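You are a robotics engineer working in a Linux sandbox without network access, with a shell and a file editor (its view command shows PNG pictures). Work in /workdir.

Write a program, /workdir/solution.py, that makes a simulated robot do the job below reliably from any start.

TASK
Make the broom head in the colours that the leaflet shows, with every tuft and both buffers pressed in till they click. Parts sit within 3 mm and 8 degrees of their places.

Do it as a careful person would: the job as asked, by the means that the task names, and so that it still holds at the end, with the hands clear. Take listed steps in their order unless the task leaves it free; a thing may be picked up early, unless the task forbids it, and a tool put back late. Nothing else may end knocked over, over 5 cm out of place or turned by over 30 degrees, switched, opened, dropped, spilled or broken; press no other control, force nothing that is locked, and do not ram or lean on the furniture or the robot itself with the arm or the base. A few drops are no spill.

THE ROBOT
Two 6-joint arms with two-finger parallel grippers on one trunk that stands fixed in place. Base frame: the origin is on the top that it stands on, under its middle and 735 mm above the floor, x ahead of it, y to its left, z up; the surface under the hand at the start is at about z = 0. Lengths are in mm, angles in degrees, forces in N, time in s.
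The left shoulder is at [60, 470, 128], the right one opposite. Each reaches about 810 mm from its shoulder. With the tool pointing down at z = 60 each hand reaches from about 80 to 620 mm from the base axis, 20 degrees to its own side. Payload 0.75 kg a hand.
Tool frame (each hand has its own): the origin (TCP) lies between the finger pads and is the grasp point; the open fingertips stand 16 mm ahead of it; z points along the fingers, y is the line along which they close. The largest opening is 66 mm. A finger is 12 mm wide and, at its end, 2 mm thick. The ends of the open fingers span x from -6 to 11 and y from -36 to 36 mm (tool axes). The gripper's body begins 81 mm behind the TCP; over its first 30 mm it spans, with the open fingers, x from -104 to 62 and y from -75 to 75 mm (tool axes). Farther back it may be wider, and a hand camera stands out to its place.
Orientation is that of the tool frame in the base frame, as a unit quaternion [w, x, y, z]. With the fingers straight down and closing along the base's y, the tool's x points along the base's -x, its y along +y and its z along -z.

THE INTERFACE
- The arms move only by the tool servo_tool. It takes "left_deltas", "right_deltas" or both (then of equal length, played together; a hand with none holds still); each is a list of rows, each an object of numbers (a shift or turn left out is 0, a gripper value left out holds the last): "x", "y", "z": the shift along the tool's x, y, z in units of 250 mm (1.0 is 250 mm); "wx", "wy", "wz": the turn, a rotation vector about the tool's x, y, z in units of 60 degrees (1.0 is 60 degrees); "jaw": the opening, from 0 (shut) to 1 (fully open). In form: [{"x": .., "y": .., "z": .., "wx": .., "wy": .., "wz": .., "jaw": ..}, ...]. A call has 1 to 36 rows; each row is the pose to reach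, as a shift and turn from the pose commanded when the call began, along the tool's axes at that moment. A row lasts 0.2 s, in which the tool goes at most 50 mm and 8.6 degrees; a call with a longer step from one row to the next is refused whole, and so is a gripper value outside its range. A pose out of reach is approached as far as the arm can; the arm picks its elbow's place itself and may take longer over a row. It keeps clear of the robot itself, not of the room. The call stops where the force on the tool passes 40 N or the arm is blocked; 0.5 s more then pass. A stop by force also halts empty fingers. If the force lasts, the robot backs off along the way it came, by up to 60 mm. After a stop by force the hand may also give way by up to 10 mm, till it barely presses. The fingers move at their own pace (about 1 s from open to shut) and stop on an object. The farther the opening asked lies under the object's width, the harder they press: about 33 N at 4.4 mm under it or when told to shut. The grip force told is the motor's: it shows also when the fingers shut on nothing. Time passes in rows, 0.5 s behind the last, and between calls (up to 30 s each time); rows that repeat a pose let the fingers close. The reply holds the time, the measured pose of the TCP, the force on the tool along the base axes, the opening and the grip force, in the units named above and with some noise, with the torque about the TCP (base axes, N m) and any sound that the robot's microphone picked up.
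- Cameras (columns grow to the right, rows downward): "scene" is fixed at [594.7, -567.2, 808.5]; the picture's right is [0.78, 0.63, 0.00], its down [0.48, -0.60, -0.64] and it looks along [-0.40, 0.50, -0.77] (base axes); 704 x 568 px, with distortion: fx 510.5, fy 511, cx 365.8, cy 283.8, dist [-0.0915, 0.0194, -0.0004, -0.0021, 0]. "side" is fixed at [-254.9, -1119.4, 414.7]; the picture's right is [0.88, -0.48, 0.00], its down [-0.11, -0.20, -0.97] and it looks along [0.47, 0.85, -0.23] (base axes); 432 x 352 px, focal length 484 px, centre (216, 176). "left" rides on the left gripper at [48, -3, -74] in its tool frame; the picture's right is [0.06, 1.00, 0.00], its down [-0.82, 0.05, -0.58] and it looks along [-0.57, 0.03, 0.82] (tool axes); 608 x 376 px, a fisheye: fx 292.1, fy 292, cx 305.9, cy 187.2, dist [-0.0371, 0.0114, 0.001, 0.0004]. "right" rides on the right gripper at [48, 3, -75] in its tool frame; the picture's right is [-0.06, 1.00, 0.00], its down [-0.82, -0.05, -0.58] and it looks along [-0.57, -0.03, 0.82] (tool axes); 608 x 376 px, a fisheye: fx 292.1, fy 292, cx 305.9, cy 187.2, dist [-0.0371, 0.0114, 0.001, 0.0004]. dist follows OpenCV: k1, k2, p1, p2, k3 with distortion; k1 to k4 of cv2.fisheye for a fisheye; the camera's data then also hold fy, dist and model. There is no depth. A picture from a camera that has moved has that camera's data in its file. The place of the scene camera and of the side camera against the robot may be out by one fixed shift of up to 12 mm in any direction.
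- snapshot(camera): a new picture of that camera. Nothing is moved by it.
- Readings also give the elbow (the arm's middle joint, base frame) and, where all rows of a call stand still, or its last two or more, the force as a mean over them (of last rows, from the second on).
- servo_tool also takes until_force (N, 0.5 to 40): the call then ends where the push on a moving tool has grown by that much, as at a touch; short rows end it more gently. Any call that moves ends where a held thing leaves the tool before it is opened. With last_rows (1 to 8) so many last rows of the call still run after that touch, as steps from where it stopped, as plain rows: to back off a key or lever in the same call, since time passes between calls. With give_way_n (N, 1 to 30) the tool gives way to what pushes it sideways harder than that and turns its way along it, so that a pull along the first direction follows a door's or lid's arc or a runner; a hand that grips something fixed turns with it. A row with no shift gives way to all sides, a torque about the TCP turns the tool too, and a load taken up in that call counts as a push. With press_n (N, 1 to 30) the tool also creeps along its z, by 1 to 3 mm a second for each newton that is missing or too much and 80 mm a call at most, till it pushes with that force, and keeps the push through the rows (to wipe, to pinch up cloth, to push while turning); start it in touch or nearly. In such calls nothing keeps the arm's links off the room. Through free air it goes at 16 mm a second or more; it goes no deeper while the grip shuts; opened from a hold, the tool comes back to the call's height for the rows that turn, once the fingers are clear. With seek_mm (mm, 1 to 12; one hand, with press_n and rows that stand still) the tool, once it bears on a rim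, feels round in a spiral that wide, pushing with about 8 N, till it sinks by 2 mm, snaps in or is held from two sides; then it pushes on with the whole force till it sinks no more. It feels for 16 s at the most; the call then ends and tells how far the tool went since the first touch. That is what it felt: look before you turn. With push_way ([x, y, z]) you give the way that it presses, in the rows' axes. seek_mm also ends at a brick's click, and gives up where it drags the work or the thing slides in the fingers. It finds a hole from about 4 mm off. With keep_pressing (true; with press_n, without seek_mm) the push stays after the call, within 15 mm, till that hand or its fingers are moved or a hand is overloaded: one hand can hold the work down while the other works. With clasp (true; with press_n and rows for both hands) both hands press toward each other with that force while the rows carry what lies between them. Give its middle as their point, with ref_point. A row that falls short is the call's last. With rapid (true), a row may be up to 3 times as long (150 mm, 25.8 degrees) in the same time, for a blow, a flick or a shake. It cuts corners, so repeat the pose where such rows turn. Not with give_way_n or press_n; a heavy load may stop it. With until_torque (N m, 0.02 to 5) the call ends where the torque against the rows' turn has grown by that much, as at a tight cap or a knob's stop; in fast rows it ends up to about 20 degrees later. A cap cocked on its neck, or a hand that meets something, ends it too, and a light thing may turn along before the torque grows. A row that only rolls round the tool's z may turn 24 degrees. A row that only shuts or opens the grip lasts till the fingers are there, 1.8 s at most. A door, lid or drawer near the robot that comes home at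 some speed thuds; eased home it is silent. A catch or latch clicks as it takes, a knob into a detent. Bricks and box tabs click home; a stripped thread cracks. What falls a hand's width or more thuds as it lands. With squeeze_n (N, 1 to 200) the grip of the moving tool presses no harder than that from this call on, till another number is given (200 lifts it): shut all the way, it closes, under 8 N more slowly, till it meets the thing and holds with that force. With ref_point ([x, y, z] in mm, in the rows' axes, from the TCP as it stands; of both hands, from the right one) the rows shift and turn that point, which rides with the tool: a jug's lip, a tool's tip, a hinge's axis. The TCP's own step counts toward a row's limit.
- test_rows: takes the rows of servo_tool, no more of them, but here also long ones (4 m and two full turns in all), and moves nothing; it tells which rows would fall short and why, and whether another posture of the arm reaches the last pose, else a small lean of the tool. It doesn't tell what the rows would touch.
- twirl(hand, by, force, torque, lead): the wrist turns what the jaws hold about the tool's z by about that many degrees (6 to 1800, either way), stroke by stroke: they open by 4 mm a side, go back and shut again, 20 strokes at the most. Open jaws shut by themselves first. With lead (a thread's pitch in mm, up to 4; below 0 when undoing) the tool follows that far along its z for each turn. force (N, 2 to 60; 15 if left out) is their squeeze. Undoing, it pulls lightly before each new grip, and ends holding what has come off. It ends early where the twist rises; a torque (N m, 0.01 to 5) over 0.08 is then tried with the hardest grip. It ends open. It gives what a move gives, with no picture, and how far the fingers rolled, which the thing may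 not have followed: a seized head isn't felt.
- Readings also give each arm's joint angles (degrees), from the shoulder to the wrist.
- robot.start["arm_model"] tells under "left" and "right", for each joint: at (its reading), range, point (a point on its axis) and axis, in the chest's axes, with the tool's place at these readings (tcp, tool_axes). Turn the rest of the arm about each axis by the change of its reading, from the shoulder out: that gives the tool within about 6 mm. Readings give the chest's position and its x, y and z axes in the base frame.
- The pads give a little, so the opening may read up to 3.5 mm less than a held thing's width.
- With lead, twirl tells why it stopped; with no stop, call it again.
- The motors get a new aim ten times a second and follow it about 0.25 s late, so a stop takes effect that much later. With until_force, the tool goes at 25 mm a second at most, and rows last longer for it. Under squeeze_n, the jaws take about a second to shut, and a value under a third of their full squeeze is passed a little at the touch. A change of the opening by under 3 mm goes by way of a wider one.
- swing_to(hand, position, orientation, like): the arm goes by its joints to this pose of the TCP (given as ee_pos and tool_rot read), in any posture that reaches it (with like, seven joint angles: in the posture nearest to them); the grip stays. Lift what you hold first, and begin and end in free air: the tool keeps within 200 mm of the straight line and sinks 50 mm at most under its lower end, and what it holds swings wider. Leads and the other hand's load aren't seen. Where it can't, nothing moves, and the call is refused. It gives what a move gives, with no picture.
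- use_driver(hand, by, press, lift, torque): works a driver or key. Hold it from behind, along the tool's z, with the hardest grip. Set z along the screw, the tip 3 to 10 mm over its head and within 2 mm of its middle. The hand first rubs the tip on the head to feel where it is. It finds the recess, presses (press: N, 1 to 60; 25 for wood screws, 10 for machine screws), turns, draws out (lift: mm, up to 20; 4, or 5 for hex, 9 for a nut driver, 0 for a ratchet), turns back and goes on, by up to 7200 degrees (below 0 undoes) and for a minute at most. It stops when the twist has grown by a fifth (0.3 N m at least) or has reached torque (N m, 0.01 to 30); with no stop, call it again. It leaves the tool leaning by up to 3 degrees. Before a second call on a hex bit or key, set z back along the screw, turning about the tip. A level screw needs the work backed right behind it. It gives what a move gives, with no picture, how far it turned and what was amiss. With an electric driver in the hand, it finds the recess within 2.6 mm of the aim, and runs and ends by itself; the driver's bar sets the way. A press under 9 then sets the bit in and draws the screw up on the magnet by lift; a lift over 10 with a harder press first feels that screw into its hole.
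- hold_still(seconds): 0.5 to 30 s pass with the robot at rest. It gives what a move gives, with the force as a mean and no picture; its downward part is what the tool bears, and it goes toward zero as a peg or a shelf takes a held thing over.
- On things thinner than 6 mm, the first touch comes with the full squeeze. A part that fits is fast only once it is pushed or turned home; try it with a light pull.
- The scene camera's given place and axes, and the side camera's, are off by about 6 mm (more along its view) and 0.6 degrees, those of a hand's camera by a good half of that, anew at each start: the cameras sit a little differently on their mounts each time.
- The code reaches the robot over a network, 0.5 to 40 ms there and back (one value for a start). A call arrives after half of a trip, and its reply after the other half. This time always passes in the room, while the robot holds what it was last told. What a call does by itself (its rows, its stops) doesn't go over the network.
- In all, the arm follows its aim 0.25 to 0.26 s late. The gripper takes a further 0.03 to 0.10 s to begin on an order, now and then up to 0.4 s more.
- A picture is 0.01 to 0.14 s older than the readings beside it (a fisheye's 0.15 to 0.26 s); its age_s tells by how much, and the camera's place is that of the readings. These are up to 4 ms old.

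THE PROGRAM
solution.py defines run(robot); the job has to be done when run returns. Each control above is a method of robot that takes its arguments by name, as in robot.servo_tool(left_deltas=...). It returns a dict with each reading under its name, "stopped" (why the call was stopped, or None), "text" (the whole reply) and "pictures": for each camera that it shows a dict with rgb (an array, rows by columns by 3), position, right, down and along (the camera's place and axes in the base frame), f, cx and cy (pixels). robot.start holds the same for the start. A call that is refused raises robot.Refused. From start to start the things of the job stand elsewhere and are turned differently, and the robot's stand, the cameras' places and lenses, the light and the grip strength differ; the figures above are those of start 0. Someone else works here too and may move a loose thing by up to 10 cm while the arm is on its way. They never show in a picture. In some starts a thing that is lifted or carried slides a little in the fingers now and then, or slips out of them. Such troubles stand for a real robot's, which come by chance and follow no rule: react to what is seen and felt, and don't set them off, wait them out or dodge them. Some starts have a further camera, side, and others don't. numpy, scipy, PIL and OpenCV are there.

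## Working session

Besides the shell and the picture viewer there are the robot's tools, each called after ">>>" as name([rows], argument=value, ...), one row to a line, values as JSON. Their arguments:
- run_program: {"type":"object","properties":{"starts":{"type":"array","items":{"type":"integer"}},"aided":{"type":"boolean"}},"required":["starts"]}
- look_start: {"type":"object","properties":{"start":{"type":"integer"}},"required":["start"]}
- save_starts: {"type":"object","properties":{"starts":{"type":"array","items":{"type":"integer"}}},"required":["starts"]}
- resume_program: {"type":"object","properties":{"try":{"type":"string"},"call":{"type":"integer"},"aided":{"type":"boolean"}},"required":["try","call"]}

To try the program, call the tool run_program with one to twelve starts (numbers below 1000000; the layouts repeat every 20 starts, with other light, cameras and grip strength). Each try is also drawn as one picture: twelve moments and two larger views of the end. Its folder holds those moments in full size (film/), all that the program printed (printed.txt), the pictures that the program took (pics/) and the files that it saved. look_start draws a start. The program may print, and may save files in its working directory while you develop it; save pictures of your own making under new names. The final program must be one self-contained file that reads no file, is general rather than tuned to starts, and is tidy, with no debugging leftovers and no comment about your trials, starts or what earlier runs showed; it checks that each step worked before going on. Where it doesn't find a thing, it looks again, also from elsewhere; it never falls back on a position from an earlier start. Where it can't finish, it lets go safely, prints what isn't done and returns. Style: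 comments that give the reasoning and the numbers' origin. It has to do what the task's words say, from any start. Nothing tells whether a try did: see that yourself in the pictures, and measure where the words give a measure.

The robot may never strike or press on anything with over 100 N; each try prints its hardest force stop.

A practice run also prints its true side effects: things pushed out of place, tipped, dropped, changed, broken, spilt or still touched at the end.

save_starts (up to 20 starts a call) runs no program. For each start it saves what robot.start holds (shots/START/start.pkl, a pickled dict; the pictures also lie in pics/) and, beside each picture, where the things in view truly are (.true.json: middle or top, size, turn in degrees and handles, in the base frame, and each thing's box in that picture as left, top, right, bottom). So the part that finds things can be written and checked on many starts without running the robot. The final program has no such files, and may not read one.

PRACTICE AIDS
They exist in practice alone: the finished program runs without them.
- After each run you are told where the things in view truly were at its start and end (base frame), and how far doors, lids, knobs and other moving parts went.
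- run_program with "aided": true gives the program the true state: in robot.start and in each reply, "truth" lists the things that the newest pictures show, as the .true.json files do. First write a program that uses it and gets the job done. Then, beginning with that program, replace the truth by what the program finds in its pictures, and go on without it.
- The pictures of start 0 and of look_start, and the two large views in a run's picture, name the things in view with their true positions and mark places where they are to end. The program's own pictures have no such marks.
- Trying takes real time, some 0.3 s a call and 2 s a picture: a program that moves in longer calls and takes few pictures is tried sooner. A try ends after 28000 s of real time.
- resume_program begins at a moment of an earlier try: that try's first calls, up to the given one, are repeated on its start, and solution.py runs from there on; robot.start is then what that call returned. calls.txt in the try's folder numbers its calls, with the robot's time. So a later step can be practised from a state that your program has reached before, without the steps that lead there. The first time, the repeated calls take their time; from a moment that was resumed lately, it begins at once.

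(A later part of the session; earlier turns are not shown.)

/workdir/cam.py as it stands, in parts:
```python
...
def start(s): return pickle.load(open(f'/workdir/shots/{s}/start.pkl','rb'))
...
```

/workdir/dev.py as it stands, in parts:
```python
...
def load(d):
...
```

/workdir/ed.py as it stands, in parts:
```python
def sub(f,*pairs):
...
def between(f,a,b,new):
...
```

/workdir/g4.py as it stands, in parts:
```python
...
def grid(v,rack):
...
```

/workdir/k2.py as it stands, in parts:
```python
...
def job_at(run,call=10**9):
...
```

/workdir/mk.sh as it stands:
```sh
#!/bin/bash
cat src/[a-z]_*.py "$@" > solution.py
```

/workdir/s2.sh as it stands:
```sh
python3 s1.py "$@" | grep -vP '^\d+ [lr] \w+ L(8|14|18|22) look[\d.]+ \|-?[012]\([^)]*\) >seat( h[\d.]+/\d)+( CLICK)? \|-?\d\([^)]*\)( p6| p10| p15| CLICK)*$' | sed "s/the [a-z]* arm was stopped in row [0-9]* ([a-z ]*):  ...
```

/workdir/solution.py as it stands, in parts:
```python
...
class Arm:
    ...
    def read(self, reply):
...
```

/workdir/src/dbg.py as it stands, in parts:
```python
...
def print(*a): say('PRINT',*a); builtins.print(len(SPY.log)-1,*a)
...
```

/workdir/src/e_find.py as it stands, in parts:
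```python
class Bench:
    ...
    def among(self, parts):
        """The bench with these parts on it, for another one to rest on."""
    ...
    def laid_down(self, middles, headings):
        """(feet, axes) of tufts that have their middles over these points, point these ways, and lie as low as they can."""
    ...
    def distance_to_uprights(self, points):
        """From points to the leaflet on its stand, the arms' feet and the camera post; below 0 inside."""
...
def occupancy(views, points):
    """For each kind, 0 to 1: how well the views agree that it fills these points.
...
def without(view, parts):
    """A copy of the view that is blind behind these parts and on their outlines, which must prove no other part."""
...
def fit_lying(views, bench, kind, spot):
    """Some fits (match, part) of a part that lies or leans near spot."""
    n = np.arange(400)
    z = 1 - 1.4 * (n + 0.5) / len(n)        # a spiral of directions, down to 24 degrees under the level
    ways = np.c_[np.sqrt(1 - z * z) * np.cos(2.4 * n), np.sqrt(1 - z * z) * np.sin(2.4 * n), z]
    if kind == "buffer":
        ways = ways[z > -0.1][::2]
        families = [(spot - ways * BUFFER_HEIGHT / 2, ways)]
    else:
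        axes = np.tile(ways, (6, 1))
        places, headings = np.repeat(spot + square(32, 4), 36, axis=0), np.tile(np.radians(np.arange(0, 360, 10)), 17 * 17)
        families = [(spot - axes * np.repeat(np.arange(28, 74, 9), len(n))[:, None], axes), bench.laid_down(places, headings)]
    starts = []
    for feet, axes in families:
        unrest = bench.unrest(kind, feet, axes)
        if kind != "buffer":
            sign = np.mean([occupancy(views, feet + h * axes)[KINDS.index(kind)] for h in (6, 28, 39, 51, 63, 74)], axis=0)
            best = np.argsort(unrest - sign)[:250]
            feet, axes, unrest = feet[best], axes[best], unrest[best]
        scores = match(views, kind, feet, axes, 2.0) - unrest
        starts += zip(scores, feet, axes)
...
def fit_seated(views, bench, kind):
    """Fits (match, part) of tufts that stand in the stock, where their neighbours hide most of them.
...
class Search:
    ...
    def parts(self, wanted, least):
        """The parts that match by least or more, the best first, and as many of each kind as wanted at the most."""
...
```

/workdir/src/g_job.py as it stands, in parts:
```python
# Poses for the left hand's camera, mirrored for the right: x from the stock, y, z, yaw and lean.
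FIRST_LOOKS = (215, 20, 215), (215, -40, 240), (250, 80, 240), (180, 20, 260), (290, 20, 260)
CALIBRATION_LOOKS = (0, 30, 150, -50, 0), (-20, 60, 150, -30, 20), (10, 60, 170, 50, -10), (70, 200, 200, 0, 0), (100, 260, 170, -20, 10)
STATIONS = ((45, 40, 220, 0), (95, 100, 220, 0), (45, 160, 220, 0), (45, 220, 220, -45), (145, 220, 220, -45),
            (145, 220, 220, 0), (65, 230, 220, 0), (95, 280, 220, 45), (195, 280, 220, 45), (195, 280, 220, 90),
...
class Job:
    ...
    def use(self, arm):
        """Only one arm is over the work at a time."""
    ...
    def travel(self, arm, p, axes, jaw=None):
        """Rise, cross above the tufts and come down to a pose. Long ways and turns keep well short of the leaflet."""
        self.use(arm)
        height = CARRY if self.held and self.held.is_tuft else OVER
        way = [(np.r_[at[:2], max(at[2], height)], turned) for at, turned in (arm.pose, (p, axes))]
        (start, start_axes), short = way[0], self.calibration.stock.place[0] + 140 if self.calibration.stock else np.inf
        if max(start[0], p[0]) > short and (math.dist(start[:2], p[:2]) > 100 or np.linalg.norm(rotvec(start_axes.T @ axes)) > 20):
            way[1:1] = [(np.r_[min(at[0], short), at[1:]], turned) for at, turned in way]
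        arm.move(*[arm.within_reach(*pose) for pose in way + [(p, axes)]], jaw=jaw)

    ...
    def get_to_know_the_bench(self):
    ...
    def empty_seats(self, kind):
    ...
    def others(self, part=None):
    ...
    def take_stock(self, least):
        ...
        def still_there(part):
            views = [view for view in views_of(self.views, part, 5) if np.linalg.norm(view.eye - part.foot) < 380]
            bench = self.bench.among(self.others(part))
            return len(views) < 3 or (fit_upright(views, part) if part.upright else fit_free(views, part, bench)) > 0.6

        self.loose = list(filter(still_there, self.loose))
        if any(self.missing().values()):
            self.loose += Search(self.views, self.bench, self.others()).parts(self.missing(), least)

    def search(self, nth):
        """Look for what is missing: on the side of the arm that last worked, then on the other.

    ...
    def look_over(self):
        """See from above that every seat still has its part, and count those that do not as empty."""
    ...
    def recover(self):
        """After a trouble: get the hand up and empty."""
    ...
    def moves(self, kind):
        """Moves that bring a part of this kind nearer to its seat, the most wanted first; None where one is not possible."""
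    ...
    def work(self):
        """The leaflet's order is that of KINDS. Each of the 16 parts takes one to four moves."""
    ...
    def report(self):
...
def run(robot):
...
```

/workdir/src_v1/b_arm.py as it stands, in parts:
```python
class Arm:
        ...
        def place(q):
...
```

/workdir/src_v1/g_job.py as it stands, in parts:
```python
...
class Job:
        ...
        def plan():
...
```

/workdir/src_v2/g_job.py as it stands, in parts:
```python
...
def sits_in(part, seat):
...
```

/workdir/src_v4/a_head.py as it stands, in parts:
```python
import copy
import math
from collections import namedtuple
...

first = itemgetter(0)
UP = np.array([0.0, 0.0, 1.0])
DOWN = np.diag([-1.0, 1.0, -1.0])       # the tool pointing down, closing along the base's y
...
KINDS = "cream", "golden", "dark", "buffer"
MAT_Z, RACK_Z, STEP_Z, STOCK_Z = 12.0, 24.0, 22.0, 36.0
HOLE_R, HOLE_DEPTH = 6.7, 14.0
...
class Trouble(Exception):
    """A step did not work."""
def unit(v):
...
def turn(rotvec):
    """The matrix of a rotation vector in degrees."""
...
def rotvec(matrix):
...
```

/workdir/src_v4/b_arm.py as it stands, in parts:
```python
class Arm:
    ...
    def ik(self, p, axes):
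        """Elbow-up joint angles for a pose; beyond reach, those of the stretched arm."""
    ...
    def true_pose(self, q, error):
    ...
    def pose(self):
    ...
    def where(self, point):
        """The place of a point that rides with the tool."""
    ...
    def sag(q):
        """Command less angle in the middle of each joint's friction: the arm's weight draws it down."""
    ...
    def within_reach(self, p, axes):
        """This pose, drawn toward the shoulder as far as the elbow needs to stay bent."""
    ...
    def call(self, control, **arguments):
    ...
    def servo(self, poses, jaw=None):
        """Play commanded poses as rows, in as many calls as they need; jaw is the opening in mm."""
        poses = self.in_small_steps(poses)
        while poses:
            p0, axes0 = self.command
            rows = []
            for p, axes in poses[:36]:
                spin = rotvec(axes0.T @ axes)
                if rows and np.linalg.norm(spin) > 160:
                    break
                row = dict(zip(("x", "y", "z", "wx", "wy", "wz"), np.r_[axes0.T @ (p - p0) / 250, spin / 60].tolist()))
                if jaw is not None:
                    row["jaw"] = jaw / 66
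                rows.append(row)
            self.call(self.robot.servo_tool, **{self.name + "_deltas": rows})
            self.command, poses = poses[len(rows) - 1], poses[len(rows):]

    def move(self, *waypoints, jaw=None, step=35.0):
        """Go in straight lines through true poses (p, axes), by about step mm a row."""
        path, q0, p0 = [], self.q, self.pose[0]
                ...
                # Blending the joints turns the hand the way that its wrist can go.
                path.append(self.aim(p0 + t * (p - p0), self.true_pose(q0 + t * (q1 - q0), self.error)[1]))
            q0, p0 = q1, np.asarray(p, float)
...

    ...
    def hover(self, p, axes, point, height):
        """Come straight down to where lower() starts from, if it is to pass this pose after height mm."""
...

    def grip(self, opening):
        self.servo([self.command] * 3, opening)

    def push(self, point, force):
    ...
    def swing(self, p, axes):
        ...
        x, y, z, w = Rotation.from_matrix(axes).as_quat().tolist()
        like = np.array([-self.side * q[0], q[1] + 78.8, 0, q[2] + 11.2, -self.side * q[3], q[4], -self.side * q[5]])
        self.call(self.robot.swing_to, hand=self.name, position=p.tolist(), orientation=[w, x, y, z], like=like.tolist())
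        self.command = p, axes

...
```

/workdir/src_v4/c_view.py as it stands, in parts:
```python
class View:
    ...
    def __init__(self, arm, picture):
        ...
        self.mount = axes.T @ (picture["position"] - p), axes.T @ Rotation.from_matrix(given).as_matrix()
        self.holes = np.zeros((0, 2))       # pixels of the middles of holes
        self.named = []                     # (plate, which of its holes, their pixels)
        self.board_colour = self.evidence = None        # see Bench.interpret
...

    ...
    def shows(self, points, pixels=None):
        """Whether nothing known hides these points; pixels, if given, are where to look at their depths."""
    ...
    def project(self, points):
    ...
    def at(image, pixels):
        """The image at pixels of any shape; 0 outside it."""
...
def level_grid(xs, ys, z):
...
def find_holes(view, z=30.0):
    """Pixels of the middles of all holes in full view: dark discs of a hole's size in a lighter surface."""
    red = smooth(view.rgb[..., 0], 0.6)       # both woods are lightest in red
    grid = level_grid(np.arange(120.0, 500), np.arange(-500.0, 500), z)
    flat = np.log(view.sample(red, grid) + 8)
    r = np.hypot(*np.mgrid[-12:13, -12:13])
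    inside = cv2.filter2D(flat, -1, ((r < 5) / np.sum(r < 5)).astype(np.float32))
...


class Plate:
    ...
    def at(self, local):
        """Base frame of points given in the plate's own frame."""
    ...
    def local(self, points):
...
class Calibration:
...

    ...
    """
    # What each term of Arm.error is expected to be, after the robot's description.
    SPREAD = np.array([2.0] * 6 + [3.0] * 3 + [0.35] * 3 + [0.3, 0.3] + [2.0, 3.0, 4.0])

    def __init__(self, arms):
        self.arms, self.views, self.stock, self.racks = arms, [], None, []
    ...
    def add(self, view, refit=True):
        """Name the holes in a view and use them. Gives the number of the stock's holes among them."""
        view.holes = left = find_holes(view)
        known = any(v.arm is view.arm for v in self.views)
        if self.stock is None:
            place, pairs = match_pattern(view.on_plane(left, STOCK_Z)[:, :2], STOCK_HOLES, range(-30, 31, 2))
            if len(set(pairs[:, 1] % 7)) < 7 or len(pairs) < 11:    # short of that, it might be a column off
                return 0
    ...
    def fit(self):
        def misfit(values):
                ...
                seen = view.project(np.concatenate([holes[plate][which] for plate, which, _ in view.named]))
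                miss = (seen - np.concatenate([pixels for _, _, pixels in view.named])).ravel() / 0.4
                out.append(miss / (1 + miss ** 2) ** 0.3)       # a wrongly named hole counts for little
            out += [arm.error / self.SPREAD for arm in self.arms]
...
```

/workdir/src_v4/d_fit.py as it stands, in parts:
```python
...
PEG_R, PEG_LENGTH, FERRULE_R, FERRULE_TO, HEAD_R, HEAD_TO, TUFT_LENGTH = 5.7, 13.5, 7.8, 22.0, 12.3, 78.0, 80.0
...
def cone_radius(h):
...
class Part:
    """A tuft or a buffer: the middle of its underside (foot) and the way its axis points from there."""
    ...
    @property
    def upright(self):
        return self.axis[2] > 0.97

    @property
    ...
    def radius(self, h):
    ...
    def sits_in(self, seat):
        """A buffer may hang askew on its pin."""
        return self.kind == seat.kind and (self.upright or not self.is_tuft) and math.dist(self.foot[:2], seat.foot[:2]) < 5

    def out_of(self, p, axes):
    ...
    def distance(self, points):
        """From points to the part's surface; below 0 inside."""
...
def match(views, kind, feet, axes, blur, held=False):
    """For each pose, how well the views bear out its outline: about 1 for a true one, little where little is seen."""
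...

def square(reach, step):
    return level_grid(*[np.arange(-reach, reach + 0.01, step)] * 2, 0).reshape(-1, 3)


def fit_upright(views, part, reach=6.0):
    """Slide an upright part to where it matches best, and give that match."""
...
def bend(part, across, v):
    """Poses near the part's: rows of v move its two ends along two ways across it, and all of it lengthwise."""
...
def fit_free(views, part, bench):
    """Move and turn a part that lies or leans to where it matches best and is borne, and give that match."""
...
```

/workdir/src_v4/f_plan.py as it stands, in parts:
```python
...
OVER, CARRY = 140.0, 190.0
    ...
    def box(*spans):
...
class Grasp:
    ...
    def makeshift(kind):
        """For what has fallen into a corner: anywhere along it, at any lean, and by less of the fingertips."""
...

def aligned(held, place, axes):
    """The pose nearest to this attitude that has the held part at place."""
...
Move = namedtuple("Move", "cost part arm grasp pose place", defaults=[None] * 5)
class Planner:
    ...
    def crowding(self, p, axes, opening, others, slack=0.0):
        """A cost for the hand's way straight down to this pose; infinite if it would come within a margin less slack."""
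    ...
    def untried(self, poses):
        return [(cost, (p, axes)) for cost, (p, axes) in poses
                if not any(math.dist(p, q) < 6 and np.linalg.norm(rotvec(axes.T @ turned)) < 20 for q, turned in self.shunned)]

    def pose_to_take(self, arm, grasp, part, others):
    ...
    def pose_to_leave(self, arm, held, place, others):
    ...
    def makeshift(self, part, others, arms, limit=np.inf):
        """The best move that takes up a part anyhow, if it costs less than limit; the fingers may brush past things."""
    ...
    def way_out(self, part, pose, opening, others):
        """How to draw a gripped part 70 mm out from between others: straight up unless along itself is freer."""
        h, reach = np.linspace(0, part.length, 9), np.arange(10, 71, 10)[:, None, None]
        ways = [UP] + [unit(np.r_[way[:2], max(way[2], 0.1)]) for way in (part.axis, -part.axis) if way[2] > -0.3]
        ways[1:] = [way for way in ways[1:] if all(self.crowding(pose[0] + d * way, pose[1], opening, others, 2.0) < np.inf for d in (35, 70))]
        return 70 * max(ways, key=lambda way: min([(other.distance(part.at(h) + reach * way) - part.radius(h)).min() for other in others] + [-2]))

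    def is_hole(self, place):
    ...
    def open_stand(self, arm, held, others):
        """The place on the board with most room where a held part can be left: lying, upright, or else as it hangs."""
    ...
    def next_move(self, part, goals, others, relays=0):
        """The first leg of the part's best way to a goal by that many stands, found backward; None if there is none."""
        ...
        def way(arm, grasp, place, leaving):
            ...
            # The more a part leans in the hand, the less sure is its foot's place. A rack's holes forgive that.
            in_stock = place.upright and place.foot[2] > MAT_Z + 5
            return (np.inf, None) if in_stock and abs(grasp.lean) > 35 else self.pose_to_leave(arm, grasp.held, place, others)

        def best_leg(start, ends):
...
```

```bash
cd /workdir; python3 s1.py 020_start4 | cut -c1-170; ./s2.sh 021_start17 | cut -c1-170; grep -E "look|held" runs/021_start17/say.txt | grep buffer | cut -c1-170
```

```text
== 020_start4

2 l crea L14 look0.82 !the cream part is no longer where it was S0000
55 r crea L14 look1.16
59 POKE CLICK |1(n10,x0.5)
73 l crea L22 look0.94 |-0(n4,x0.4) >seat h1.05/0 h1.1/0 |-0(n10,x0.4) CLICK p6
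105 r crea L14 look0.79 |0(n3,x1.0) >seat h1.11/1 h1.17/1 CLICK |1(n10,x0.4)
== 021_start17

2 r crea L14 look0.9 |1(n3,x0.8) >seat h1.21/2 h1.25/1 |1(n10,x0.8) p6 CLICK p10 !no cream plan S2010 S0000
120 l crea L68 look0.99 |1(n4,x0.2) >lay0 |0(n5,x0.8)
179 l crea L68 look0.99 |-0(n4,x1.1) >lay0 |1(n5,x0.5)
204 l crea L42 look0.87 |-1(n4,x0.6) >rack h0.75/1 h0.8/1 |0(n12,x0.6)
271 r crea L-90 look0.98 |-1(n4,x1.1) >lay0 |1(n7,x1.2)
299 r crea L42 look0.76 |-0(n4,x0.4) >rack h0.92/2 h0.92/2 |0(n8,x0.4)
461 r dark L-110M4 look0.9 |1(n11,x0.4) >lay40 |0(n19,x0.4)
508 r dark L-90 look0.96 |1(n3,x1.3) >lay0 |0(n5,x0.3)
531 r dark L42 look1.0 |1(n3,x0.4) >rack h1.0/4 h0.94/4 |1(n11,x0.6)
627 l buff L28 look1.04 |-1(n5,x0.4) >seat h0.91/180 |0(n13,x0.9) p6 CLICK p10 !Done: all tufts and both buffers clicked home. 1555s
601 1451s   look 1.16 buffer[234.8, -251.5, 12.0] truth-[-0.8, 2.5, 0.0] tilt 0 [1.1, 1.2, 1.2]
611 1465s   held 0.94 buffer[5.8, -0.1, 20.2][-0.12, 0.01, -0.99] gap 33.3 q [58.0, -90.0, 108.0, 8.0, 64.0, -30.0] truth-[0.0, 3.6, 0.1] tilt 1
634 1496s   look 1.04 buffer[293.3, -97.3, 12.0] truth-[-2.3, 3.3, 0.0] tilt 180 [1.0, 1.0, 1.0]
645 1511s   held 0.91 buffer[8.0, -0.4, 18.6][-0.46, -0.01, -0.89] gap 33.3 q [-53.0, -85.0, 107.0, -28.0, 55.0, 65.0] truth-[-5.6, 2.2, 0.9] tilt 180Traceback (most recent call last):
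  File "/workdir/s1.py", line 20, in <module>
    print(line,w[1])
               ~^^^
IndexError: list index out of range
```

```bash
cd /workdir && cp -r src src_v5 && ./mk.sh && wc -l solution.py && awk 'length>120{print FILENAME":"FNR": "length}' src/[a-z]_*.py | awk -F: '{c[$1]++} END{for(k in c)print k,c[k]}'; python3 -m pyflakes solution.py 2>&1 | head -3; awk 'length>120{print FILENAME":"FNR":"$0}' src/[a-d]_*.py | sed 's/^src\///; s/  */ /g'
```

```text
1671 solution.py
src/f_plan.py 12
src/b_arm.py 3
src/e_find.py 7
src/c_view.py 1
src/g_job.py 10
src/d_fit.py 4
python3.13: No module named pyflakes
b_arm.py:138: spin = abs(q1[1] + q1[2] + q1[4] - q0[1] - q0[2] - q0[4]) + abs(q1[3] - q0[3]) + abs(q1[0] - q1[5] - q0[0] + q0[5])
b_arm.py:191: lead = np.where(moving, self.sag(self.q) + np.sign(by) * self.FRICTION + trim, self.ik(*self.command) - self.q)
b_arm.py:216: self.call(self.robot.swing_to, hand=self.name, position=p.tolist(), orientation=[w, x, y, z], like=like.tolist())
c_view.py:30: corners = np.array([(x, y + self.gap / 2, z) for z, xs, ys in ((16, (-1, 10), (0, 2)), (-62, (-22, 33), (0, 36)))
d_fit.py:16:SECTIONS = np.array([(2, PEG_R), (PEG_LENGTH, FERRULE_R)] + [(h, cone_radius(h)) for h in np.linspace(FERRULE_TO, HEAD_TO, 7)])
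d_fit.py:67: return self.kind == seat.kind and (self.upright or not self.is_tuft) and math.dist(self.foot[:2], seat.foot[:2]) < 5
d_fit.py:108: step = np.where(metal, metal * bluer * (1 + 0.5 * np.abs(change[..., 0]) / (np.abs(bluer) + 0.015)), np.linalg.norm(change, axis=-1))
d_fit.py:196: return match([view], part.kind, *bend(part, across, v), blur, held=True) - 0.04 * np.log1p((v / usual) ** 2).sum(axis=1)
```

```bash
cd /workdir && cat > e3.py <<'E'
from ed import *
sub('src/a_head.py',
('import copy\n','''"""Assemble the broom head that the leaflet shows.

The hand cameras do all the seeing. The arms' errors are first fitted to the hole patterns of the stock
and the racks; then the leaflet is read and the parts are found. Each part is measured again before it
is gripped and once more in the hand, lowered by touch, and pressed till its click is heard. A part
that lies, or is out of one arm's reach, goes by way of a rack or the board. After any trouble the hand
is emptied and the bench is searched anew.

Lengths are in mm, angles in degrees and forces in N, in the base frame unless another is named.
"""

import copy
'''),
('''first = itemgetter(0)
''','''first = itemgetter(0)       # candidates are tuples that begin with their cost or their match
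'''))
sub('src/b_arm.py',
('''            spin = abs(q1[1] + q1[2] + q1[4] - q0[1] - q0[2] - q0[4]) + abs(q1[3] - q0[3]) + abs(q1[0] - q1[5] - q0[0] + q0[5])
''','''            by = q1 - q0
            spin = abs(by[1] + by[2] + by[4]) + abs(by[3]) + abs(by[0] - by[5])     # about the hand's pitch, bank and yaw
'''),
('self.true_pose(q0 + t * (q1 - q0), self.error)','self.true_pose(q0 + t * by, self.error)'),
('''            lead = np.where(moving, self.sag(self.q) + np.sign(by) * self.FRICTION + trim, self.ik(*self.command) - self.q)
''','''            present_lead = self.ik(*self.command) - self.q
            lead = np.where(moving, self.sag(self.q) + np.sign(by) * self.FRICTION + trim, present_lead)
'''),
('''        like = np.array([-self.side * q[0], q[1] + 78.8, 0, q[2] + 11.2, -self.side * q[3], q[4], -self.side * q[5]])
        self.call(self.robot.swing_to, hand=self.name, position=p.tolist(), orientation=[w, x, y, z], like=like.tolist())
''','''        # The robot counts seven joints, from the zeros and in the senses of robot.start["arm_model"].
        like = [-self.side * q[0], q[1] + 78.8, 0, q[2] + 11.2, -self.side * q[3], q[4], -self.side * q[5]]
        self.call(self.robot.swing_to, hand=self.name, position=p.tolist(), orientation=[w, x, y, z],
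                  like=[float(angle) for angle in like])
'''),
('''                if rows and np.linalg.norm(spin) > 160:
''','''                if rows and np.linalg.norm(spin) > 160:     # a rotation vector wraps round at 180
'''),
('''    def grip(self, opening):
''','''    def grip(self, opening):
        """Rows that repeat the pose give the fingers their time."""
'''))
sub('src/c_view.py',
('''        corners = np.array([(x, y + self.gap / 2, z) for z, xs, ys in ((16, (-1, 10), (0, 2)), (-62, (-22, 33), (0, 36)))
                            for x in xs for y in ys])
''','''        tip, root = (16, (-1, 10), (0, 2)), (-62, (-22, 33), (0, 36))       # of a finger: z, then spans in x and y
        corners = np.array([(x, y + self.gap / 2, z) for z, xs, ys in (tip, root) for x in xs for y in ys])
'''),
('''    """Pixels of the middles of all holes in full view: dark discs of a hole's size in a lighter surface."""
''','''    """Pixels of the middles of all holes in full view: dark discs of a hole's size in a lighter surface.

    They are sought in a plan of the bench, a pixel to the mm, at a height between the stock's and the racks'.
    """
'''),
('''        """Name the holes in a view and use them. Gives the number of the stock's holes among them."""
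        view.holes = left = find_holes(view)
''','''        """Name the holes in a view and use them. Gives the number of the stock's holes among them.

        An arm's first view may be 60 mm and 10 degrees out; later ones are within half a hole's pitch.
        """
        left = find_holes(view)
'''),
('''        self.holes = np.zeros((0, 2))       # pixels of the middles of holes
''',''),
('''                miss = (seen - np.concatenate([pixels for _, _, pixels in view.named])).ravel() / 0.4
''','''                miss = (seen - np.concatenate([pixels for _, _, pixels in view.named])).ravel() / self.SHARP
'''),
('''[2.0, 3.0, 4.0])
''','''[2.0, 3.0, 4.0])
    SHARP = 0.4     # pixels to which the middle of a hole is found
'''))
sub('src/d_fit.py',
('''SECTIONS = np.array([(2, PEG_R), (PEG_LENGTH, FERRULE_R)] + [(h, cone_radius(h)) for h in np.linspace(FERRULE_TO, HEAD_TO, 7)])
''','''SECTIONS = np.array([(2, PEG_R), (PEG_LENGTH, FERRULE_R)]       # (height, radius) along a tuft
                    + [(h, cone_radius(h)) for h in np.linspace(FERRULE_TO, HEAD_TO, 7)])
'''),
('''        """A buffer may hang askew on its pin."""
        return self.kind == seat.kind and (self.upright or not self.is_tuft) and math.dist(self.foot[:2], seat.foot[:2]) < 5
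''','''        """A buffer may hang askew on its pin; a tuft that is deep in a hole cannot lean, whatever it seems to do."""
        straight = self.upright or not self.is_tuft or self.foot[2] < seat.foot[2] + HOLE_DEPTH / 2
        return self.kind == seat.kind and straight and math.dist(self.foot[:2], seat.foot[:2]) < 5
'''),
('''    def upright(self):
        return self.axis[2] > 0.97
''','''    def upright(self):
        return self.axis[2] > 0.97      # 14 degrees, as far as a rack's hole lets a tuft lean
'''),
('''    step = np.where(metal, metal * bluer * (1 + 0.5 * np.abs(change[..., 0]) / (np.abs(bluer) + 0.015)), np.linalg.norm(change, axis=-1))
    edge = step / (np.abs(step) + 0.12)
''','''    metallic = metal * bluer * (1 + 0.5 * np.abs(change[..., 0]) / (np.abs(bluer) + 0.015))
    step = np.where(metal, metallic, np.linalg.norm(change, axis=-1))
    edge = step / (np.abs(step) + 0.12)     # one strong edge must not outweigh the rest
'''),
('''        return match([view], part.kind, *bend(part, across, v), blur, held=True) - 0.04 * np.log1p((v / usual) ** 2).sum(axis=1)
''','''        unusual = np.log1p((v / usual) ** 2).sum(axis=1)
        return match([view], part.kind, *bend(part, across, v), blur, held=True) - 0.04 * unusual
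'''),
('''def square(reach, step):
''','''def square(reach, step):
    """Level shifts on a grid."""
'''))
E
python3 e3.py; grep -n "\.holes" src/*.py | grep -v plate | cut -c1-100;  awk 'length>120{print FILENAME":"FNR":"$0}' src/[a-g]_*.py | sed 's/^src\///; s/  */ /g'
```

```text
b_arm.py:139: spin = abs(by[1] + by[2] + by[4]) + abs(by[3]) + abs(by[0] - by[5]) # about the hand's pitch, bank and yaw
e_find.py:59: """(feet, axes) of tufts that have their middles over these points, point these ways, and lie as low as they can."""
e_find.py:64: heights = (least[:, None] - slopes[:, None] * (along - 5)).max(axis=2) # of its weight, 5 mm toward the head
e_find.py:185: pixels, depths = view.project(rings).round().astype(np.int32), np.linalg.norm(rings.mean(axis=1) - view.eye, axis=1)
e_find.py:190: cv2.polylines(own, [cv2.convexHull(pixels.reshape(-1, 2)), pixels[-1]], True, 0, int(4 * view.focal[0] / depths[3]) + 1)
e_find.py:207: places, headings = np.repeat(spot + square(32, 4), 36, axis=0), np.tile(np.radians(np.arange(0, 360, 10)), 17 * 17)
e_find.py:208: families = [(spot - axes * np.repeat(np.arange(28, 74, 9), len(n))[:, None], axes), bench.laid_down(places, headings)]
e_find.py:213: sign = np.mean([occupancy(views, feet + h * axes)[KINDS.index(kind)] for h in (6, 28, 39, 51, 63, 74)], axis=0)
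f_plan.py:20: body = box((-104, 62), (-75, 75), (-111, -81)), box((34, 62), (-17, 17), (-81, -64)), box((-45, 45), (-45, 45), (-240, -111))
f_plan.py:73: """A cost for the hand's way straight down to this pose; infinite if it would come within a margin less slack."""
f_plan.py:96: for axes in turns[(-turns[:, 2, 2] > math.cos(math.radians(tilt))) & (np.abs(turns[:, 2, 1]) < math.sin(math.radians(slant)))]:
f_plan.py:99: if strain < 1 and arm.strain(np.r_[p[:2], OVER], axes) < 1 and arm.strain(*arm.within_reach(np.r_[p[:2], CARRY], axes)) < 1.05:
f_plan.py:112: if not any(math.dist(p, q) < 6 and np.linalg.norm(rotvec(axes.T @ turned)) < 20 for q, turned in self.shunned)]
f_plan.py:134: ways[1:] = [way for way in ways[1:] if all(self.crowding(pose[0] + d * way, pose[1], opening, others, 2.0) < np.inf for d in (35, 70))]
f_plan.py:135: return 70 * max(ways, key=lambda way: min([(other.distance(part.at(h) + reach * way) - part.radius(h)).min() for other in others] + [-2]))
f_plan.py:149: spots = self.bench.stock.at(level_grid((-40, 0, 35, 95, 135, 175, 212), (-350, -305, -255, -75, -38, 0, 38, 75, 255, 305, 350), MAT_Z - STOCK_Z))
f_plan.py:158: lying = [Part(kind, spot + (PEG_R + 4) * UP - 40 * axis * [1, 1, 0], axis) for spot in self.spots() for axis in axes]
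f_plan.py:172: room = min([other.distance(ends).min() for other in others] + [self.bench.distance_to_uprights(ends).min() / 2, 70])
f_plan.py:190: return (np.inf, None) if in_stock and abs(grasp.lean) > 35 else self.pose_to_leave(arm, grasp.held, place, others)
f_plan.py:202: best = min(best, Move(total + way(arm, grasp, end, True)[0], start, arm, grasp, pose, end), key=first)
g_job.py:3:CALIBRATION_LOOKS = (0, 30, 150, -50, 0), (-20, 60, 150, -30, 20), (10, 60, 170, 50, -10), (70, 200, 200, 0, 0), (100, 260, 170, -20, 10)
g_job.py:38: if max(start[0], p[0]) > short and (math.dist(start[:2], p[:2]) > 100 or np.linalg.norm(rotvec(start_axes.T @ axes)) > 20):
g_job.py:150: views, bench = [without(view, self.others(part)) for view in self.views], self.bench.among(self.others(part))
g_job.py:152: upright += [fit for fit in fit_seated(views, bench, part.kind) if math.dist(fit[1].middle, part.middle) < 60]
g_job.py:154: quality, found = max(fits + [(quality + 0.1, fit) for quality, fit in upright], key=first) # upright is likelier
g_job.py:195: arm.move(arm.within_reach(p + self.planner.way_out(part, move.pose, grasp.width, self.others()), axes), step=10)
g_job.py:234: arm.hover(*aligned(self.held, Part(place.kind, goal + depth / 2 * UP, place.axis), axes), foot, depth / 2 + 14)
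g_job.py:314: """Moves that bring a part of this kind nearer to its seat, the most wanted first; None where one is not possible."""
g_job.py:317: parts = sorted((part for part in self.loose if part.kind == kind), key=lambda part: -abs(self.bench.stock.local(part.foot)[1]))
g_job.py:326: yield from (plan.next_move(part, seats, self.others(part), relays) for part in parts if relays or part.upright)
```

```bash
cd /workdir && cat > e4.py <<'E'
from ed import *
sub('src/b_arm.py',
('''abs(by[0] - by[5])     # about the hand's pitch, bank and yaw''','''abs(by[0] - by[5])     # pitch, bank and yaw'''))
sub('src/e_find.py',
('''"""(feet, axes) of tufts that have their middles over these points, point these ways, and lie as low as they can."""''',
 '''"""(feet, axes) of tufts with their middles over these points that point these ways and lie as low as they can."""'''.replace('with their middles over these points that point these ways and lie as low as they can','over these points that point these ways and lie as low as they can')),
('''        heights = (least[:, None] - slopes[:, None] * (along - 5)).max(axis=2)      # of its weight, 5 mm toward the head
''','''        # What has to be low is its centre of weight, 5 mm from the middle toward the head.
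        heights = (least[:, None] - slopes[:, None] * (along - 5)).max(axis=2)
'''),
('''            pixels, depths = view.project(rings).round().astype(np.int32), np.linalg.norm(rings.mean(axis=1) - view.eye, axis=1)
''','''            pixels = view.project(rings).round().astype(np.int32)
            depths = np.linalg.norm(rings.mean(axis=1) - view.eye, axis=1)
'''),
('''            cv2.polylines(own, [cv2.convexHull(pixels.reshape(-1, 2)), pixels[-1]], True, 0, int(4 * view.focal[0] / depths[3]) + 1)
''','''            width = int(4 * view.focal[0] / depths[3]) + 1      # 4 mm
            cv2.polylines(own, [cv2.convexHull(pixels.reshape(-1, 2)), pixels[-1]], True, 0, width)
'''),
('''        axes = np.tile(ways, (6, 1))
        places, headings = np.repeat(spot + square(32, 4), 36, axis=0), np.tile(np.radians(np.arange(0, 360, 10)), 17 * 17)
        families = [(spot - axes * np.repeat(np.arange(28, 74, 9), len(n))[:, None], axes), bench.laid_down(places, headings)]
''','''        # Either its bristles pass through the spot, at any slope, or it lies on the bench near there.
        heights, places, headings = np.arange(28, 74, 9), spot + square(32, 4), np.radians(np.arange(0, 360, 10))
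        axes = np.tile(ways, (len(heights), 1))
        families = [(spot - axes * np.repeat(heights, len(ways))[:, None], axes),
                    bench.laid_down(np.repeat(places, len(headings), axis=0), np.tile(headings, len(places)))]
'''),
('''            sign = np.mean([occupancy(views, feet + h * axes)[KINDS.index(kind)] for h in (6, 28, 39, 51, 63, 74)], axis=0)
''','''            along = 6, 28, 39, 51, 63, 74       # the peg and the bristles
            sign = np.mean([occupancy(views, feet + h * axes)[KINDS.index(kind)] for h in along], axis=0)
'''))
sub('src/f_plan.py',
('''    body = box((-104, 62), (-75, 75), (-111, -81)), box((34, 62), (-17, 17), (-81, -64)), box((-45, 45), (-45, 45), (-240, -111))
    return np.concatenate(fingers), np.concatenate(body)
''','''    palm, camera = box((-104, 62), (-75, 75), (-111, -81)), box((34, 62), (-17, 17), (-81, -64))
    wrist = box((-45, 45), (-45, 45), (-240, -111))
    return np.concatenate(fingers), np.concatenate([palm, camera, wrist])
'''),
('''"""A cost for the hand's way straight down to this pose; infinite if it would come within a margin less slack."""''',
 '''"""A cost for the hand's way straight down to this pose; infinite if it cuts a margin by more than slack."""'''),
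('''        for axes in turns[(-turns[:, 2, 2] > math.cos(math.radians(tilt))) & (np.abs(turns[:, 2, 1]) < math.sin(math.radians(slant)))]:
            p = place.foot - axes @ held.foot
            strain = arm.strain(p, axes)
            if strain < 1 and arm.strain(np.r_[p[:2], OVER], axes) < 1 and arm.strain(*arm.within_reach(np.r_[p[:2], CARRY], axes)) < 1.05:
''','''        steep = -turns[:, 2, 2] > math.cos(math.radians(tilt))
        level = np.abs(turns[:, 2, 1]) < math.sin(math.radians(slant))
        for axes in turns[steep & level]:
            p = place.foot - axes @ held.foot
            strain = arm.strain(p, axes)
            if (strain < 1 and arm.strain(np.r_[p[:2], OVER], axes) < 1
                    and arm.strain(*arm.within_reach(np.r_[p[:2], CARRY], axes)) < 1.05):
'''),
('''        return [(cost, (p, axes)) for cost, (p, axes) in poses
                if not any(math.dist(p, q) < 6 and np.linalg.norm(rotvec(axes.T @ turned)) < 20 for q, turned in self.shunned)]
''','''        return [(cost, pose) for cost, pose in poses if not any(alike(pose, other, 6, 20) for other in self.shunned)]
'''),
('''def aligned(held''','''def alike(a, b, shift, spin):
    """Whether two poses differ by less than this shift and this turn."""
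    return math.dist(a[0], b[0]) < shift and np.linalg.norm(rotvec(a[1].T @ b[1])) < spin


def aligned(held'''),
('''        ways = [UP] + [unit(np.r_[way[:2], max(way[2], 0.1)]) for way in (part.axis, -part.axis) if way[2] > -0.3]
        ways[1:] = [way for way in ways[1:] if all(self.crowding(pose[0] + d * way, pose[1], opening, others, 2.0) < np.inf for d in (35, 70))]
        return 70 * max(ways, key=lambda way: min([(other.distance(part.at(h) + reach * way) - part.radius(h)).min() for other in others] + [-2]))
''','''
        def hand_passes(way):
            return all(self.crowding(pose[0] + d * way, pose[1], opening, others, 2.0) < np.inf for d in (35, 70))

        def room(way):      # brushing past by 2 mm is as good as any room
            return min([(other.distance(part.at(h) + reach * way) - part.radius(h)).min() for other in others] + [-2])

        lengthwise = [unit(np.r_[way[:2], max(way[2], 0.1)]) for way in (part.axis, -part.axis) if way[2] > -0.3]
        return 70 * max([UP, *filter(hand_passes, lengthwise)], key=room)
'''),
('''        spots = self.bench.stock.at(level_grid((-40, 0, 35, 95, 135, 175, 212), (-350, -305, -255, -75, -38, 0, 38, 75, 255, 305, 350), MAT_Z - STOCK_Z))
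''','''        xs, ys = (-40, 0, 35, 95, 135, 175, 212), (-350, -305, -255, -75, -38, 0, 38, 75, 255, 305, 350)
        spots = self.bench.stock.at(level_grid(xs, ys, MAT_Z - STOCK_Z))
'''),
('''        lying = [Part(kind, spot + (PEG_R + 4) * UP - 40 * axis * [1, 1, 0], axis) for spot in self.spots() for axis in axes]
''','''        lying = [Part(kind, spot + (PEG_R + 4) * UP - TUFT_LENGTH / 2 * axis * [1, 1, 0], axis)
                 for spot in self.spots() for axis in axes]
'''),
('''            room = min([other.distance(ends).min() for other in others] + [self.bench.distance_to_uprights(ends).min() / 2, 70])
''','''            room = min(70, self.bench.distance_to_uprights(ends).min() / 2,
                       *(other.distance(ends).min() for other in others))
'''),
('''            in_stock = place.upright and place.foot[2] > MAT_Z + 5
            return (np.inf, None) if in_stock and abs(grasp.lean) > 35 else self.pose_to_leave(arm, grasp.held, place, others)
''','''            if place.upright and place.foot[2] > MAT_Z + 5 and abs(grasp.lean) > 35:
                return np.inf, None
            return self.pose_to_leave(arm, grasp.held, place, others)
'''),
('''                                best = min(best, Move(total + way(arm, grasp, end, True)[0], start, arm, grasp, pose, end), key=first)
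''','''                                total += way(arm, grasp, end, True)[0]
                                best = min(best, Move(total, start, arm, grasp, pose, end), key=first)
'''))
sub('src/g_job.py',
('''# Poses for the left hand's camera, mirrored for the right: x from the stock, y, z, yaw and lean.
FIRST_LOOKS = (215, 20, 215), (215, -40, 240), (250, 80, 240), (180, 20, 260), (290, 20, 260)
CALIBRATION_LOOKS = (0, 30, 150, -50, 0), (-20, 60, 150, -30, 20), (10, 60, 170, 50, -10), (70, 200, 200, 0, 0), (100, 260, 170, -20, 10)
''','''# Where the left hand goes to take pictures; the right one mirrors it. First, to find the stock: x, y, z.
FIRST_LOOKS = (215, 20, 215), (215, -40, 240), (250, 80, 240), (180, 20, 260), (290, 20, 260)
# Round the stock and over a rack, with all joints in play: x and y from the stock, z, yaw, lean.
CALIBRATION_LOOKS = ((0, 30, 150, -50, 0), (-20, 60, 150, -30, 20), (10, 60, 170, 50, -10),
                     (70, 200, 200, 0, 0), (100, 260, 170, -20, 10))
# Over half the bench, so that each spot and the leaflet are seen several times: x from the stock, y, z, yaw.
'''),
('''        (start, start_axes), short = way[0], self.calibration.stock.place[0] + 140 if self.calibration.stock else np.inf
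        if max(start[0], p[0]) > short and (math.dist(start[:2], p[:2]) > 100 or np.linalg.norm(rotvec(start_axes.T @ axes)) > 20):
''','''        # The leaflet's foot is at least 250 mm beyond the stock, and the hand's body stands out by 104.
        short = self.calibration.stock.place[0] + 140 if self.calibration.stock else np.inf
        if max(at[0] for at, _ in way) > short and not alike(*way, 100, 20):
'''),
('''            views, bench = [without(view, self.others(part)) for view in self.views], self.bench.among(self.others(part))
            upright = [(fit_upright(self.views, level, 12), level)] if part.upright else []
            upright += [fit for fit in fit_seated(views, bench, part.kind) if math.dist(fit[1].middle, part.middle) < 60]
            fits = [(fit_free(views, tilted, bench), tilted), *fit_lying(views, bench, part.kind, part.middle)]
            quality, found = max(fits + [(quality + 0.1, fit) for quality, fit in upright], key=first)      # upright is likelier
''','''            bench = self.bench.among(self.others(part))
            views = [without(view, bench.parts) for view in self.views]
            upright = [fit for fit in fit_seated(views, bench, part.kind) if math.dist(fit[1].middle, part.middle) < 60]
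            if part.upright:
                upright.append((fit_upright(self.views, level, 12), level))
            fits = [(quality + 0.1, fit) for quality, fit in upright]       # the likelier poses
            fits += [(fit_free(views, tilted, bench), tilted), *fit_lying(views, bench, part.kind, part.middle)]
            quality, found = max(fits, key=first)
'''),
('''            arm.move(arm.within_reach(p + self.planner.way_out(part, move.pose, grasp.width, self.others()), axes), step=10)
''','''            out = self.planner.way_out(part, move.pose, grasp.width, self.others())
            arm.move(arm.within_reach(p + out, axes), step=10)
'''),
('''            arm.hover(*aligned(self.held, Part(place.kind, goal + depth / 2 * UP, place.axis), axes), foot, depth / 2 + 14)
''','''            half_in = Part(place.kind, goal + depth / 2 * UP, place.axis)
            arm.hover(*aligned(self.held, half_in, axes), foot, depth / 2 + 14)
'''),
('''"""Moves that bring a part of this kind nearer to its seat, the most wanted first; None where one is not possible."""''',
 '''"""Moves that bring a part of this kind nearer to a seat, the most wanted first; None for an impossible one."""'''),
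('''        parts = sorted((part for part in self.loose if part.kind == kind), key=lambda part: -abs(self.bench.stock.local(part.foot)[1]))
        for part in parts:
            yield from (plan.next_move(part, [seat], self.others(part)) for seat in seats if part.sits_in(seat))
''','''        parts = [part for part in self.loose if part.kind == kind]
        parts.sort(key=lambda part: -abs(self.bench.stock.local(part.foot)[1]))
        # What is in its seat has only to be pressed. On a tuft's top the hand is above all its neighbours.
        for part in parts:
            for seat in filter(part.sits_in, seats):
                move = plan.next_move(seat, [seat], [] if seat.is_tuft else self.others(part))
                yield move and move._replace(part=part)
'''),
('''            yield from (plan.next_move(part, seats, self.others(part), relays) for part in parts if relays or part.upright)
        yield from (plan.makeshift(part, self.others(part), self.arms, 12) for part in parts)
''','''            yield from (plan.next_move(part, seats, self.others(part), relays)
                        for part in parts if relays or part.upright)
        # No usual grasp has room: try a fair makeshift one, then clear the neighbours away, then any grasp at all.
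        yield from (plan.makeshift(part, self.others(part), self.arms, 12) for part in parts)
'''))
E
python3 e4.py;  awk 'length>120{print FILENAME":"FNR":"$0}' src/[a-g]_*.py | sed 's/^src\///; s/  */ /g'; sed -n '/def put/,/def lay(/p;/def work/,$p' src/g_job.py
```

```text
    def put(self, arm, place):
        """Bring the held part into a hole or onto a pin. In a seat it has to click; a rack only has to take it."""
        is_seat, clicks = place in self.seats, arm.clicks
        depth = (self.bench.height(place.foot) if place.is_tuft else PIN_TOP) - place.foot[2]
        # After a second miss the aim goes round a circle, as a part finds its way from 1.5 mm off.
        for aside in [0 * UP] * 2 + list(2.2 * ring(6)):
            axes, goal = self.bring_over(arm, place)
            goal, foot = goal + aside, self.held.foot
            half_in = Part(place.kind, goal + depth / 2 * UP, place.axis)
            arm.hover(*aligned(self.held, half_in, axes), foot, depth / 2 + 14)
            left = arm.lower(foot, goal, depth + 1)
            if is_seat and left < depth - 4:
                self.press(arm, foot, goal, clicks)
                left = arm.where(foot)[2] - goal[2] if place.is_tuft else 0
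            if left < 6 or arm.clicks > clicks:
                break
            arm.push(foot, 0)       # it stands on the rim, where it would topple
            self.rise(arm)
        else:
            raise Trouble(f"the {place.kind} part would not go in")
        # From here on it is never pulled: the stock is light, and would come out of its cradle.
        self.let_go(arm)
        if is_seat and arm.clicks > clicks:
            self.placed.append(place)
        else:
            self.loose.append(copy.copy(place))

    def lay(self, arm, place, doubt=0):
    def work(self):
        """The leaflet's order is that of KINDS. Each of the 16 parts takes one to four moves."""
        troubles = []       # how many parts were set at each
        for _ in range(120):
            try:
                if len(self.placed) == len(self.seats):
                    self.look_over()
                kinds = [kind for kind in KINDS if self.empty_seats(kind)]
                if not kinds:
                    return
                move = next(filter(None, self.moves(kinds[0])), None)
                if not move:
                    raise Trouble(f"no {kinds[0]} part is found that can be brought to a seat")
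                self.step(move)
            except Trouble as trouble:
                troubles.append(len(self.placed))
                if troubles.count(len(self.placed)) > 9:
                    raise
                print(f"Trying again: {trouble}")
                self.recover()
                self.search(len(troubles) - 1)
        raise Trouble("too many moves led nowhere")

    def report(self):
        if not self.seats:
            print("Not done: no part was set.")
        for kind in KINDS:
            if self.empty_seats(kind):
                print(f"Not done: {len(self.empty_seats(kind))} {kind} part(s) are not set.")
        for seat in self.silent:
            print(f"Not sure: the {seat.kind} part at {seat.foot[:2].round()} was pressed, but gave no click.")
        if self.seats and len(self.placed) == len(self.seats) and not self.silent:
            print("Done: all tufts and both buffers clicked home.")


def run(robot):
    job = Job(robot)
    try:
        job.get_to_know_the_bench()
        job.work()
    except Trouble as trouble:
        print(f"Stopped: {trouble}")
    try:
        if job.held:
            job.recover()
        job.use(None)
    except Trouble as trouble:
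        print(f"The hand is not clear: {trouble}")
    job.report()
```

```bash
cd /workdir && cat > e5.py <<'E'
from ed import *
between('src/g_job.py','    def work(self):','    def report','''    def work(self):
        """The leaflet's order is that of KINDS. Each of the 16 parts takes one to four moves."""
        troubles, upset = [], False     # how many parts were set at each trouble; whether the last is still to mend
        for _ in range(120):
            try:
                if upset:
                    self.recover()
                    self.search(len(troubles) - 1)
                    upset = False
                if len(self.placed) == len(self.seats):
                    self.look_over()
                kinds = [kind for kind in KINDS if self.empty_seats(kind)]
                if not kinds:
                    return
                move = next(filter(None, self.moves(kinds[0])), None)
                if not move:
                    raise Trouble(f"no {kinds[0]} part is found that can be brought to a seat")
                self.step(move)
            except Trouble as trouble:
                troubles.append(len(self.placed))
                if troubles.count(len(self.placed)) == 10:
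                    raise
                print(f"Trying again: {trouble}")
                upset = True
        raise Trouble("too many moves led nowhere")

''')
between('src/g_job.py','def run(robot):',None,'''def run(robot):
    job = Job(robot)
    try:
        job.get_to_know_the_bench()
        job.work()
    except Exception as trouble:        # whatever it is, the hand still has to be emptied and taken away
        print(f"Stopped: {trouble}")
    try:
        if job.busy:
            job.recover()
        job.use(None)
    except Trouble as trouble:
        print(f"The hand is not clear: {trouble}")
    job.report()
''')
E
python3 e5.py; sed -n '/def recover/,/# The job/p' src/g_job.py; grep -n "250\b" src/e_find.py | head; python3 - <<'E'
import pickle,glob,numpy as np,sys
sys.path.insert(0,'/workdir')
for f in sorted(glob.glob('/workdir/runs/019*/log.pkl')):
    L,K=pickle.load(open(f,'rb')); S=[k for i,t,k in K if t=='stock'][0]; print(round(S['sheet'][0][0]-S['plates'][0][0]),end=' ')
E
```

```text
    def recover(self):
        """After a trouble: get the hand up and empty."""
        arm = self.busy
        if arm.gap < 5:
            self.held = None
        elif not self.held:
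            arm.grip(min(arm.gap + 6, 66))
        self.rise(arm, CARRY)
        if self.held:
            self.lay_anywhere(arm)

    # The job
220:            best = np.argsort(unrest - sign)[:250]
265 259 264 271 273 267 269 259 270 267 270 271 
```

```bash
cd /workdir && ./mk.sh && python3 - <<'E'
import ast,builtins,symtable
s=open('solution.py').read(); t=ast.parse(s); g={}; exec(compile(s,'s','exec'),g)
def walk(st):
    for y in st.get_symbols():
        if y.is_global() and y.is_referenced() and y.get_name() not in g and not hasattr(builtins,y.get_name()): print('undefined',y.get_name(),st.get_name())
        if st.get_type()=='function' and y.is_local() and not y.is_referenced() and not y.is_parameter() and y.get_name()!='_' and not any(y.get_name() in c.get_identifiers() for c in st.get_children()): print('unused',y.get_name(),st.get_name())
    for c in st.get_children(): walk(c)
walk(symtable.symtable(s,'s','exec'))
import re
for n in [x.name for x in ast.walk(t) if isinstance(x,(ast.FunctionDef,ast.ClassDef))]+[k for k in g if k.isupper()]:
    if len(re.findall(r'\b'+n+r'\b',s))<2: print('unused',n)
E
timeout 300 python3 q2.py 2>&1 | tail -3 | cut -c1-200; python3 m16.py 019_start12:463 019_start4:240| cut -c1-150; rm -rf src_v5; cp -r src src_v5
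```

```text
undefined row top
undefined col top
undefined k top
undefined h top
undefined roll top
unused holes misfit
unused spokes without
unused x upright
unused y upright
unused thick hand_points
unused axes stands
unused height travel
unused nth get_to_know_the_bench
unused pixels drift
unused run
019_start12:463 14 views 7s true 1 of 1 bad 0 phantoms [(0.74, 'crea'), (0.66, 'crea'), (0.42, 'crea')]
  ok cream q0.89 f0.47 d1.9 tilt 85/86 z10
019_start4:240 14 views 4s true 1 of 1 bad 0 phantoms [(0.45, 'crea'), (0.44, 'crea'), (0.3, 'crea')]
  ok cream q0.00 f0.00 d1.0 tilt 0/0 z62
```

```bash
cd /workdir && cat > n5.py <<'E'
from k2 import *
j=job_at('019_start13',630); P=j.planner
p=[p for p in j.loose if not p.upright][0]; m=next(filter(None,j.moves('golden'))); print(m.arm.name,m.grasp.lean,m.place.foot)
print(P.way_out(p,m.pose,m.grasp.width,j.others(p))); P.shunned.append(m.pose); m2=next(filter(None,j.moves('golden'))); print(m2.arm.name,m2.grasp.lean,m2.pose[0]-m.pose[0])
print(P.open_stand(m.arm,m.grasp.held,j.others(p)).foot, P.makeshift(p,j.others(p),j.arms).cost)
for kind in('golden','buffer'):
    s=j.empty_seats(kind)[0]; j.loose=[x for x in j.loose if x.kind!=kind]+[copy.copy(s)]; m=next(filter(None,j.moves(kind))); print(m.part is j.loose[-1],m.place is s)
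E
python3 n5.py
```

```text
right 14 [185.96  97.49  22.  ]
[ 0.  0. 70.]
left 14 [ 2.34 -4.06  0.  ]
[ 208.49 -237.41   12.  ] 2.9994018629120722
True True
True True
```

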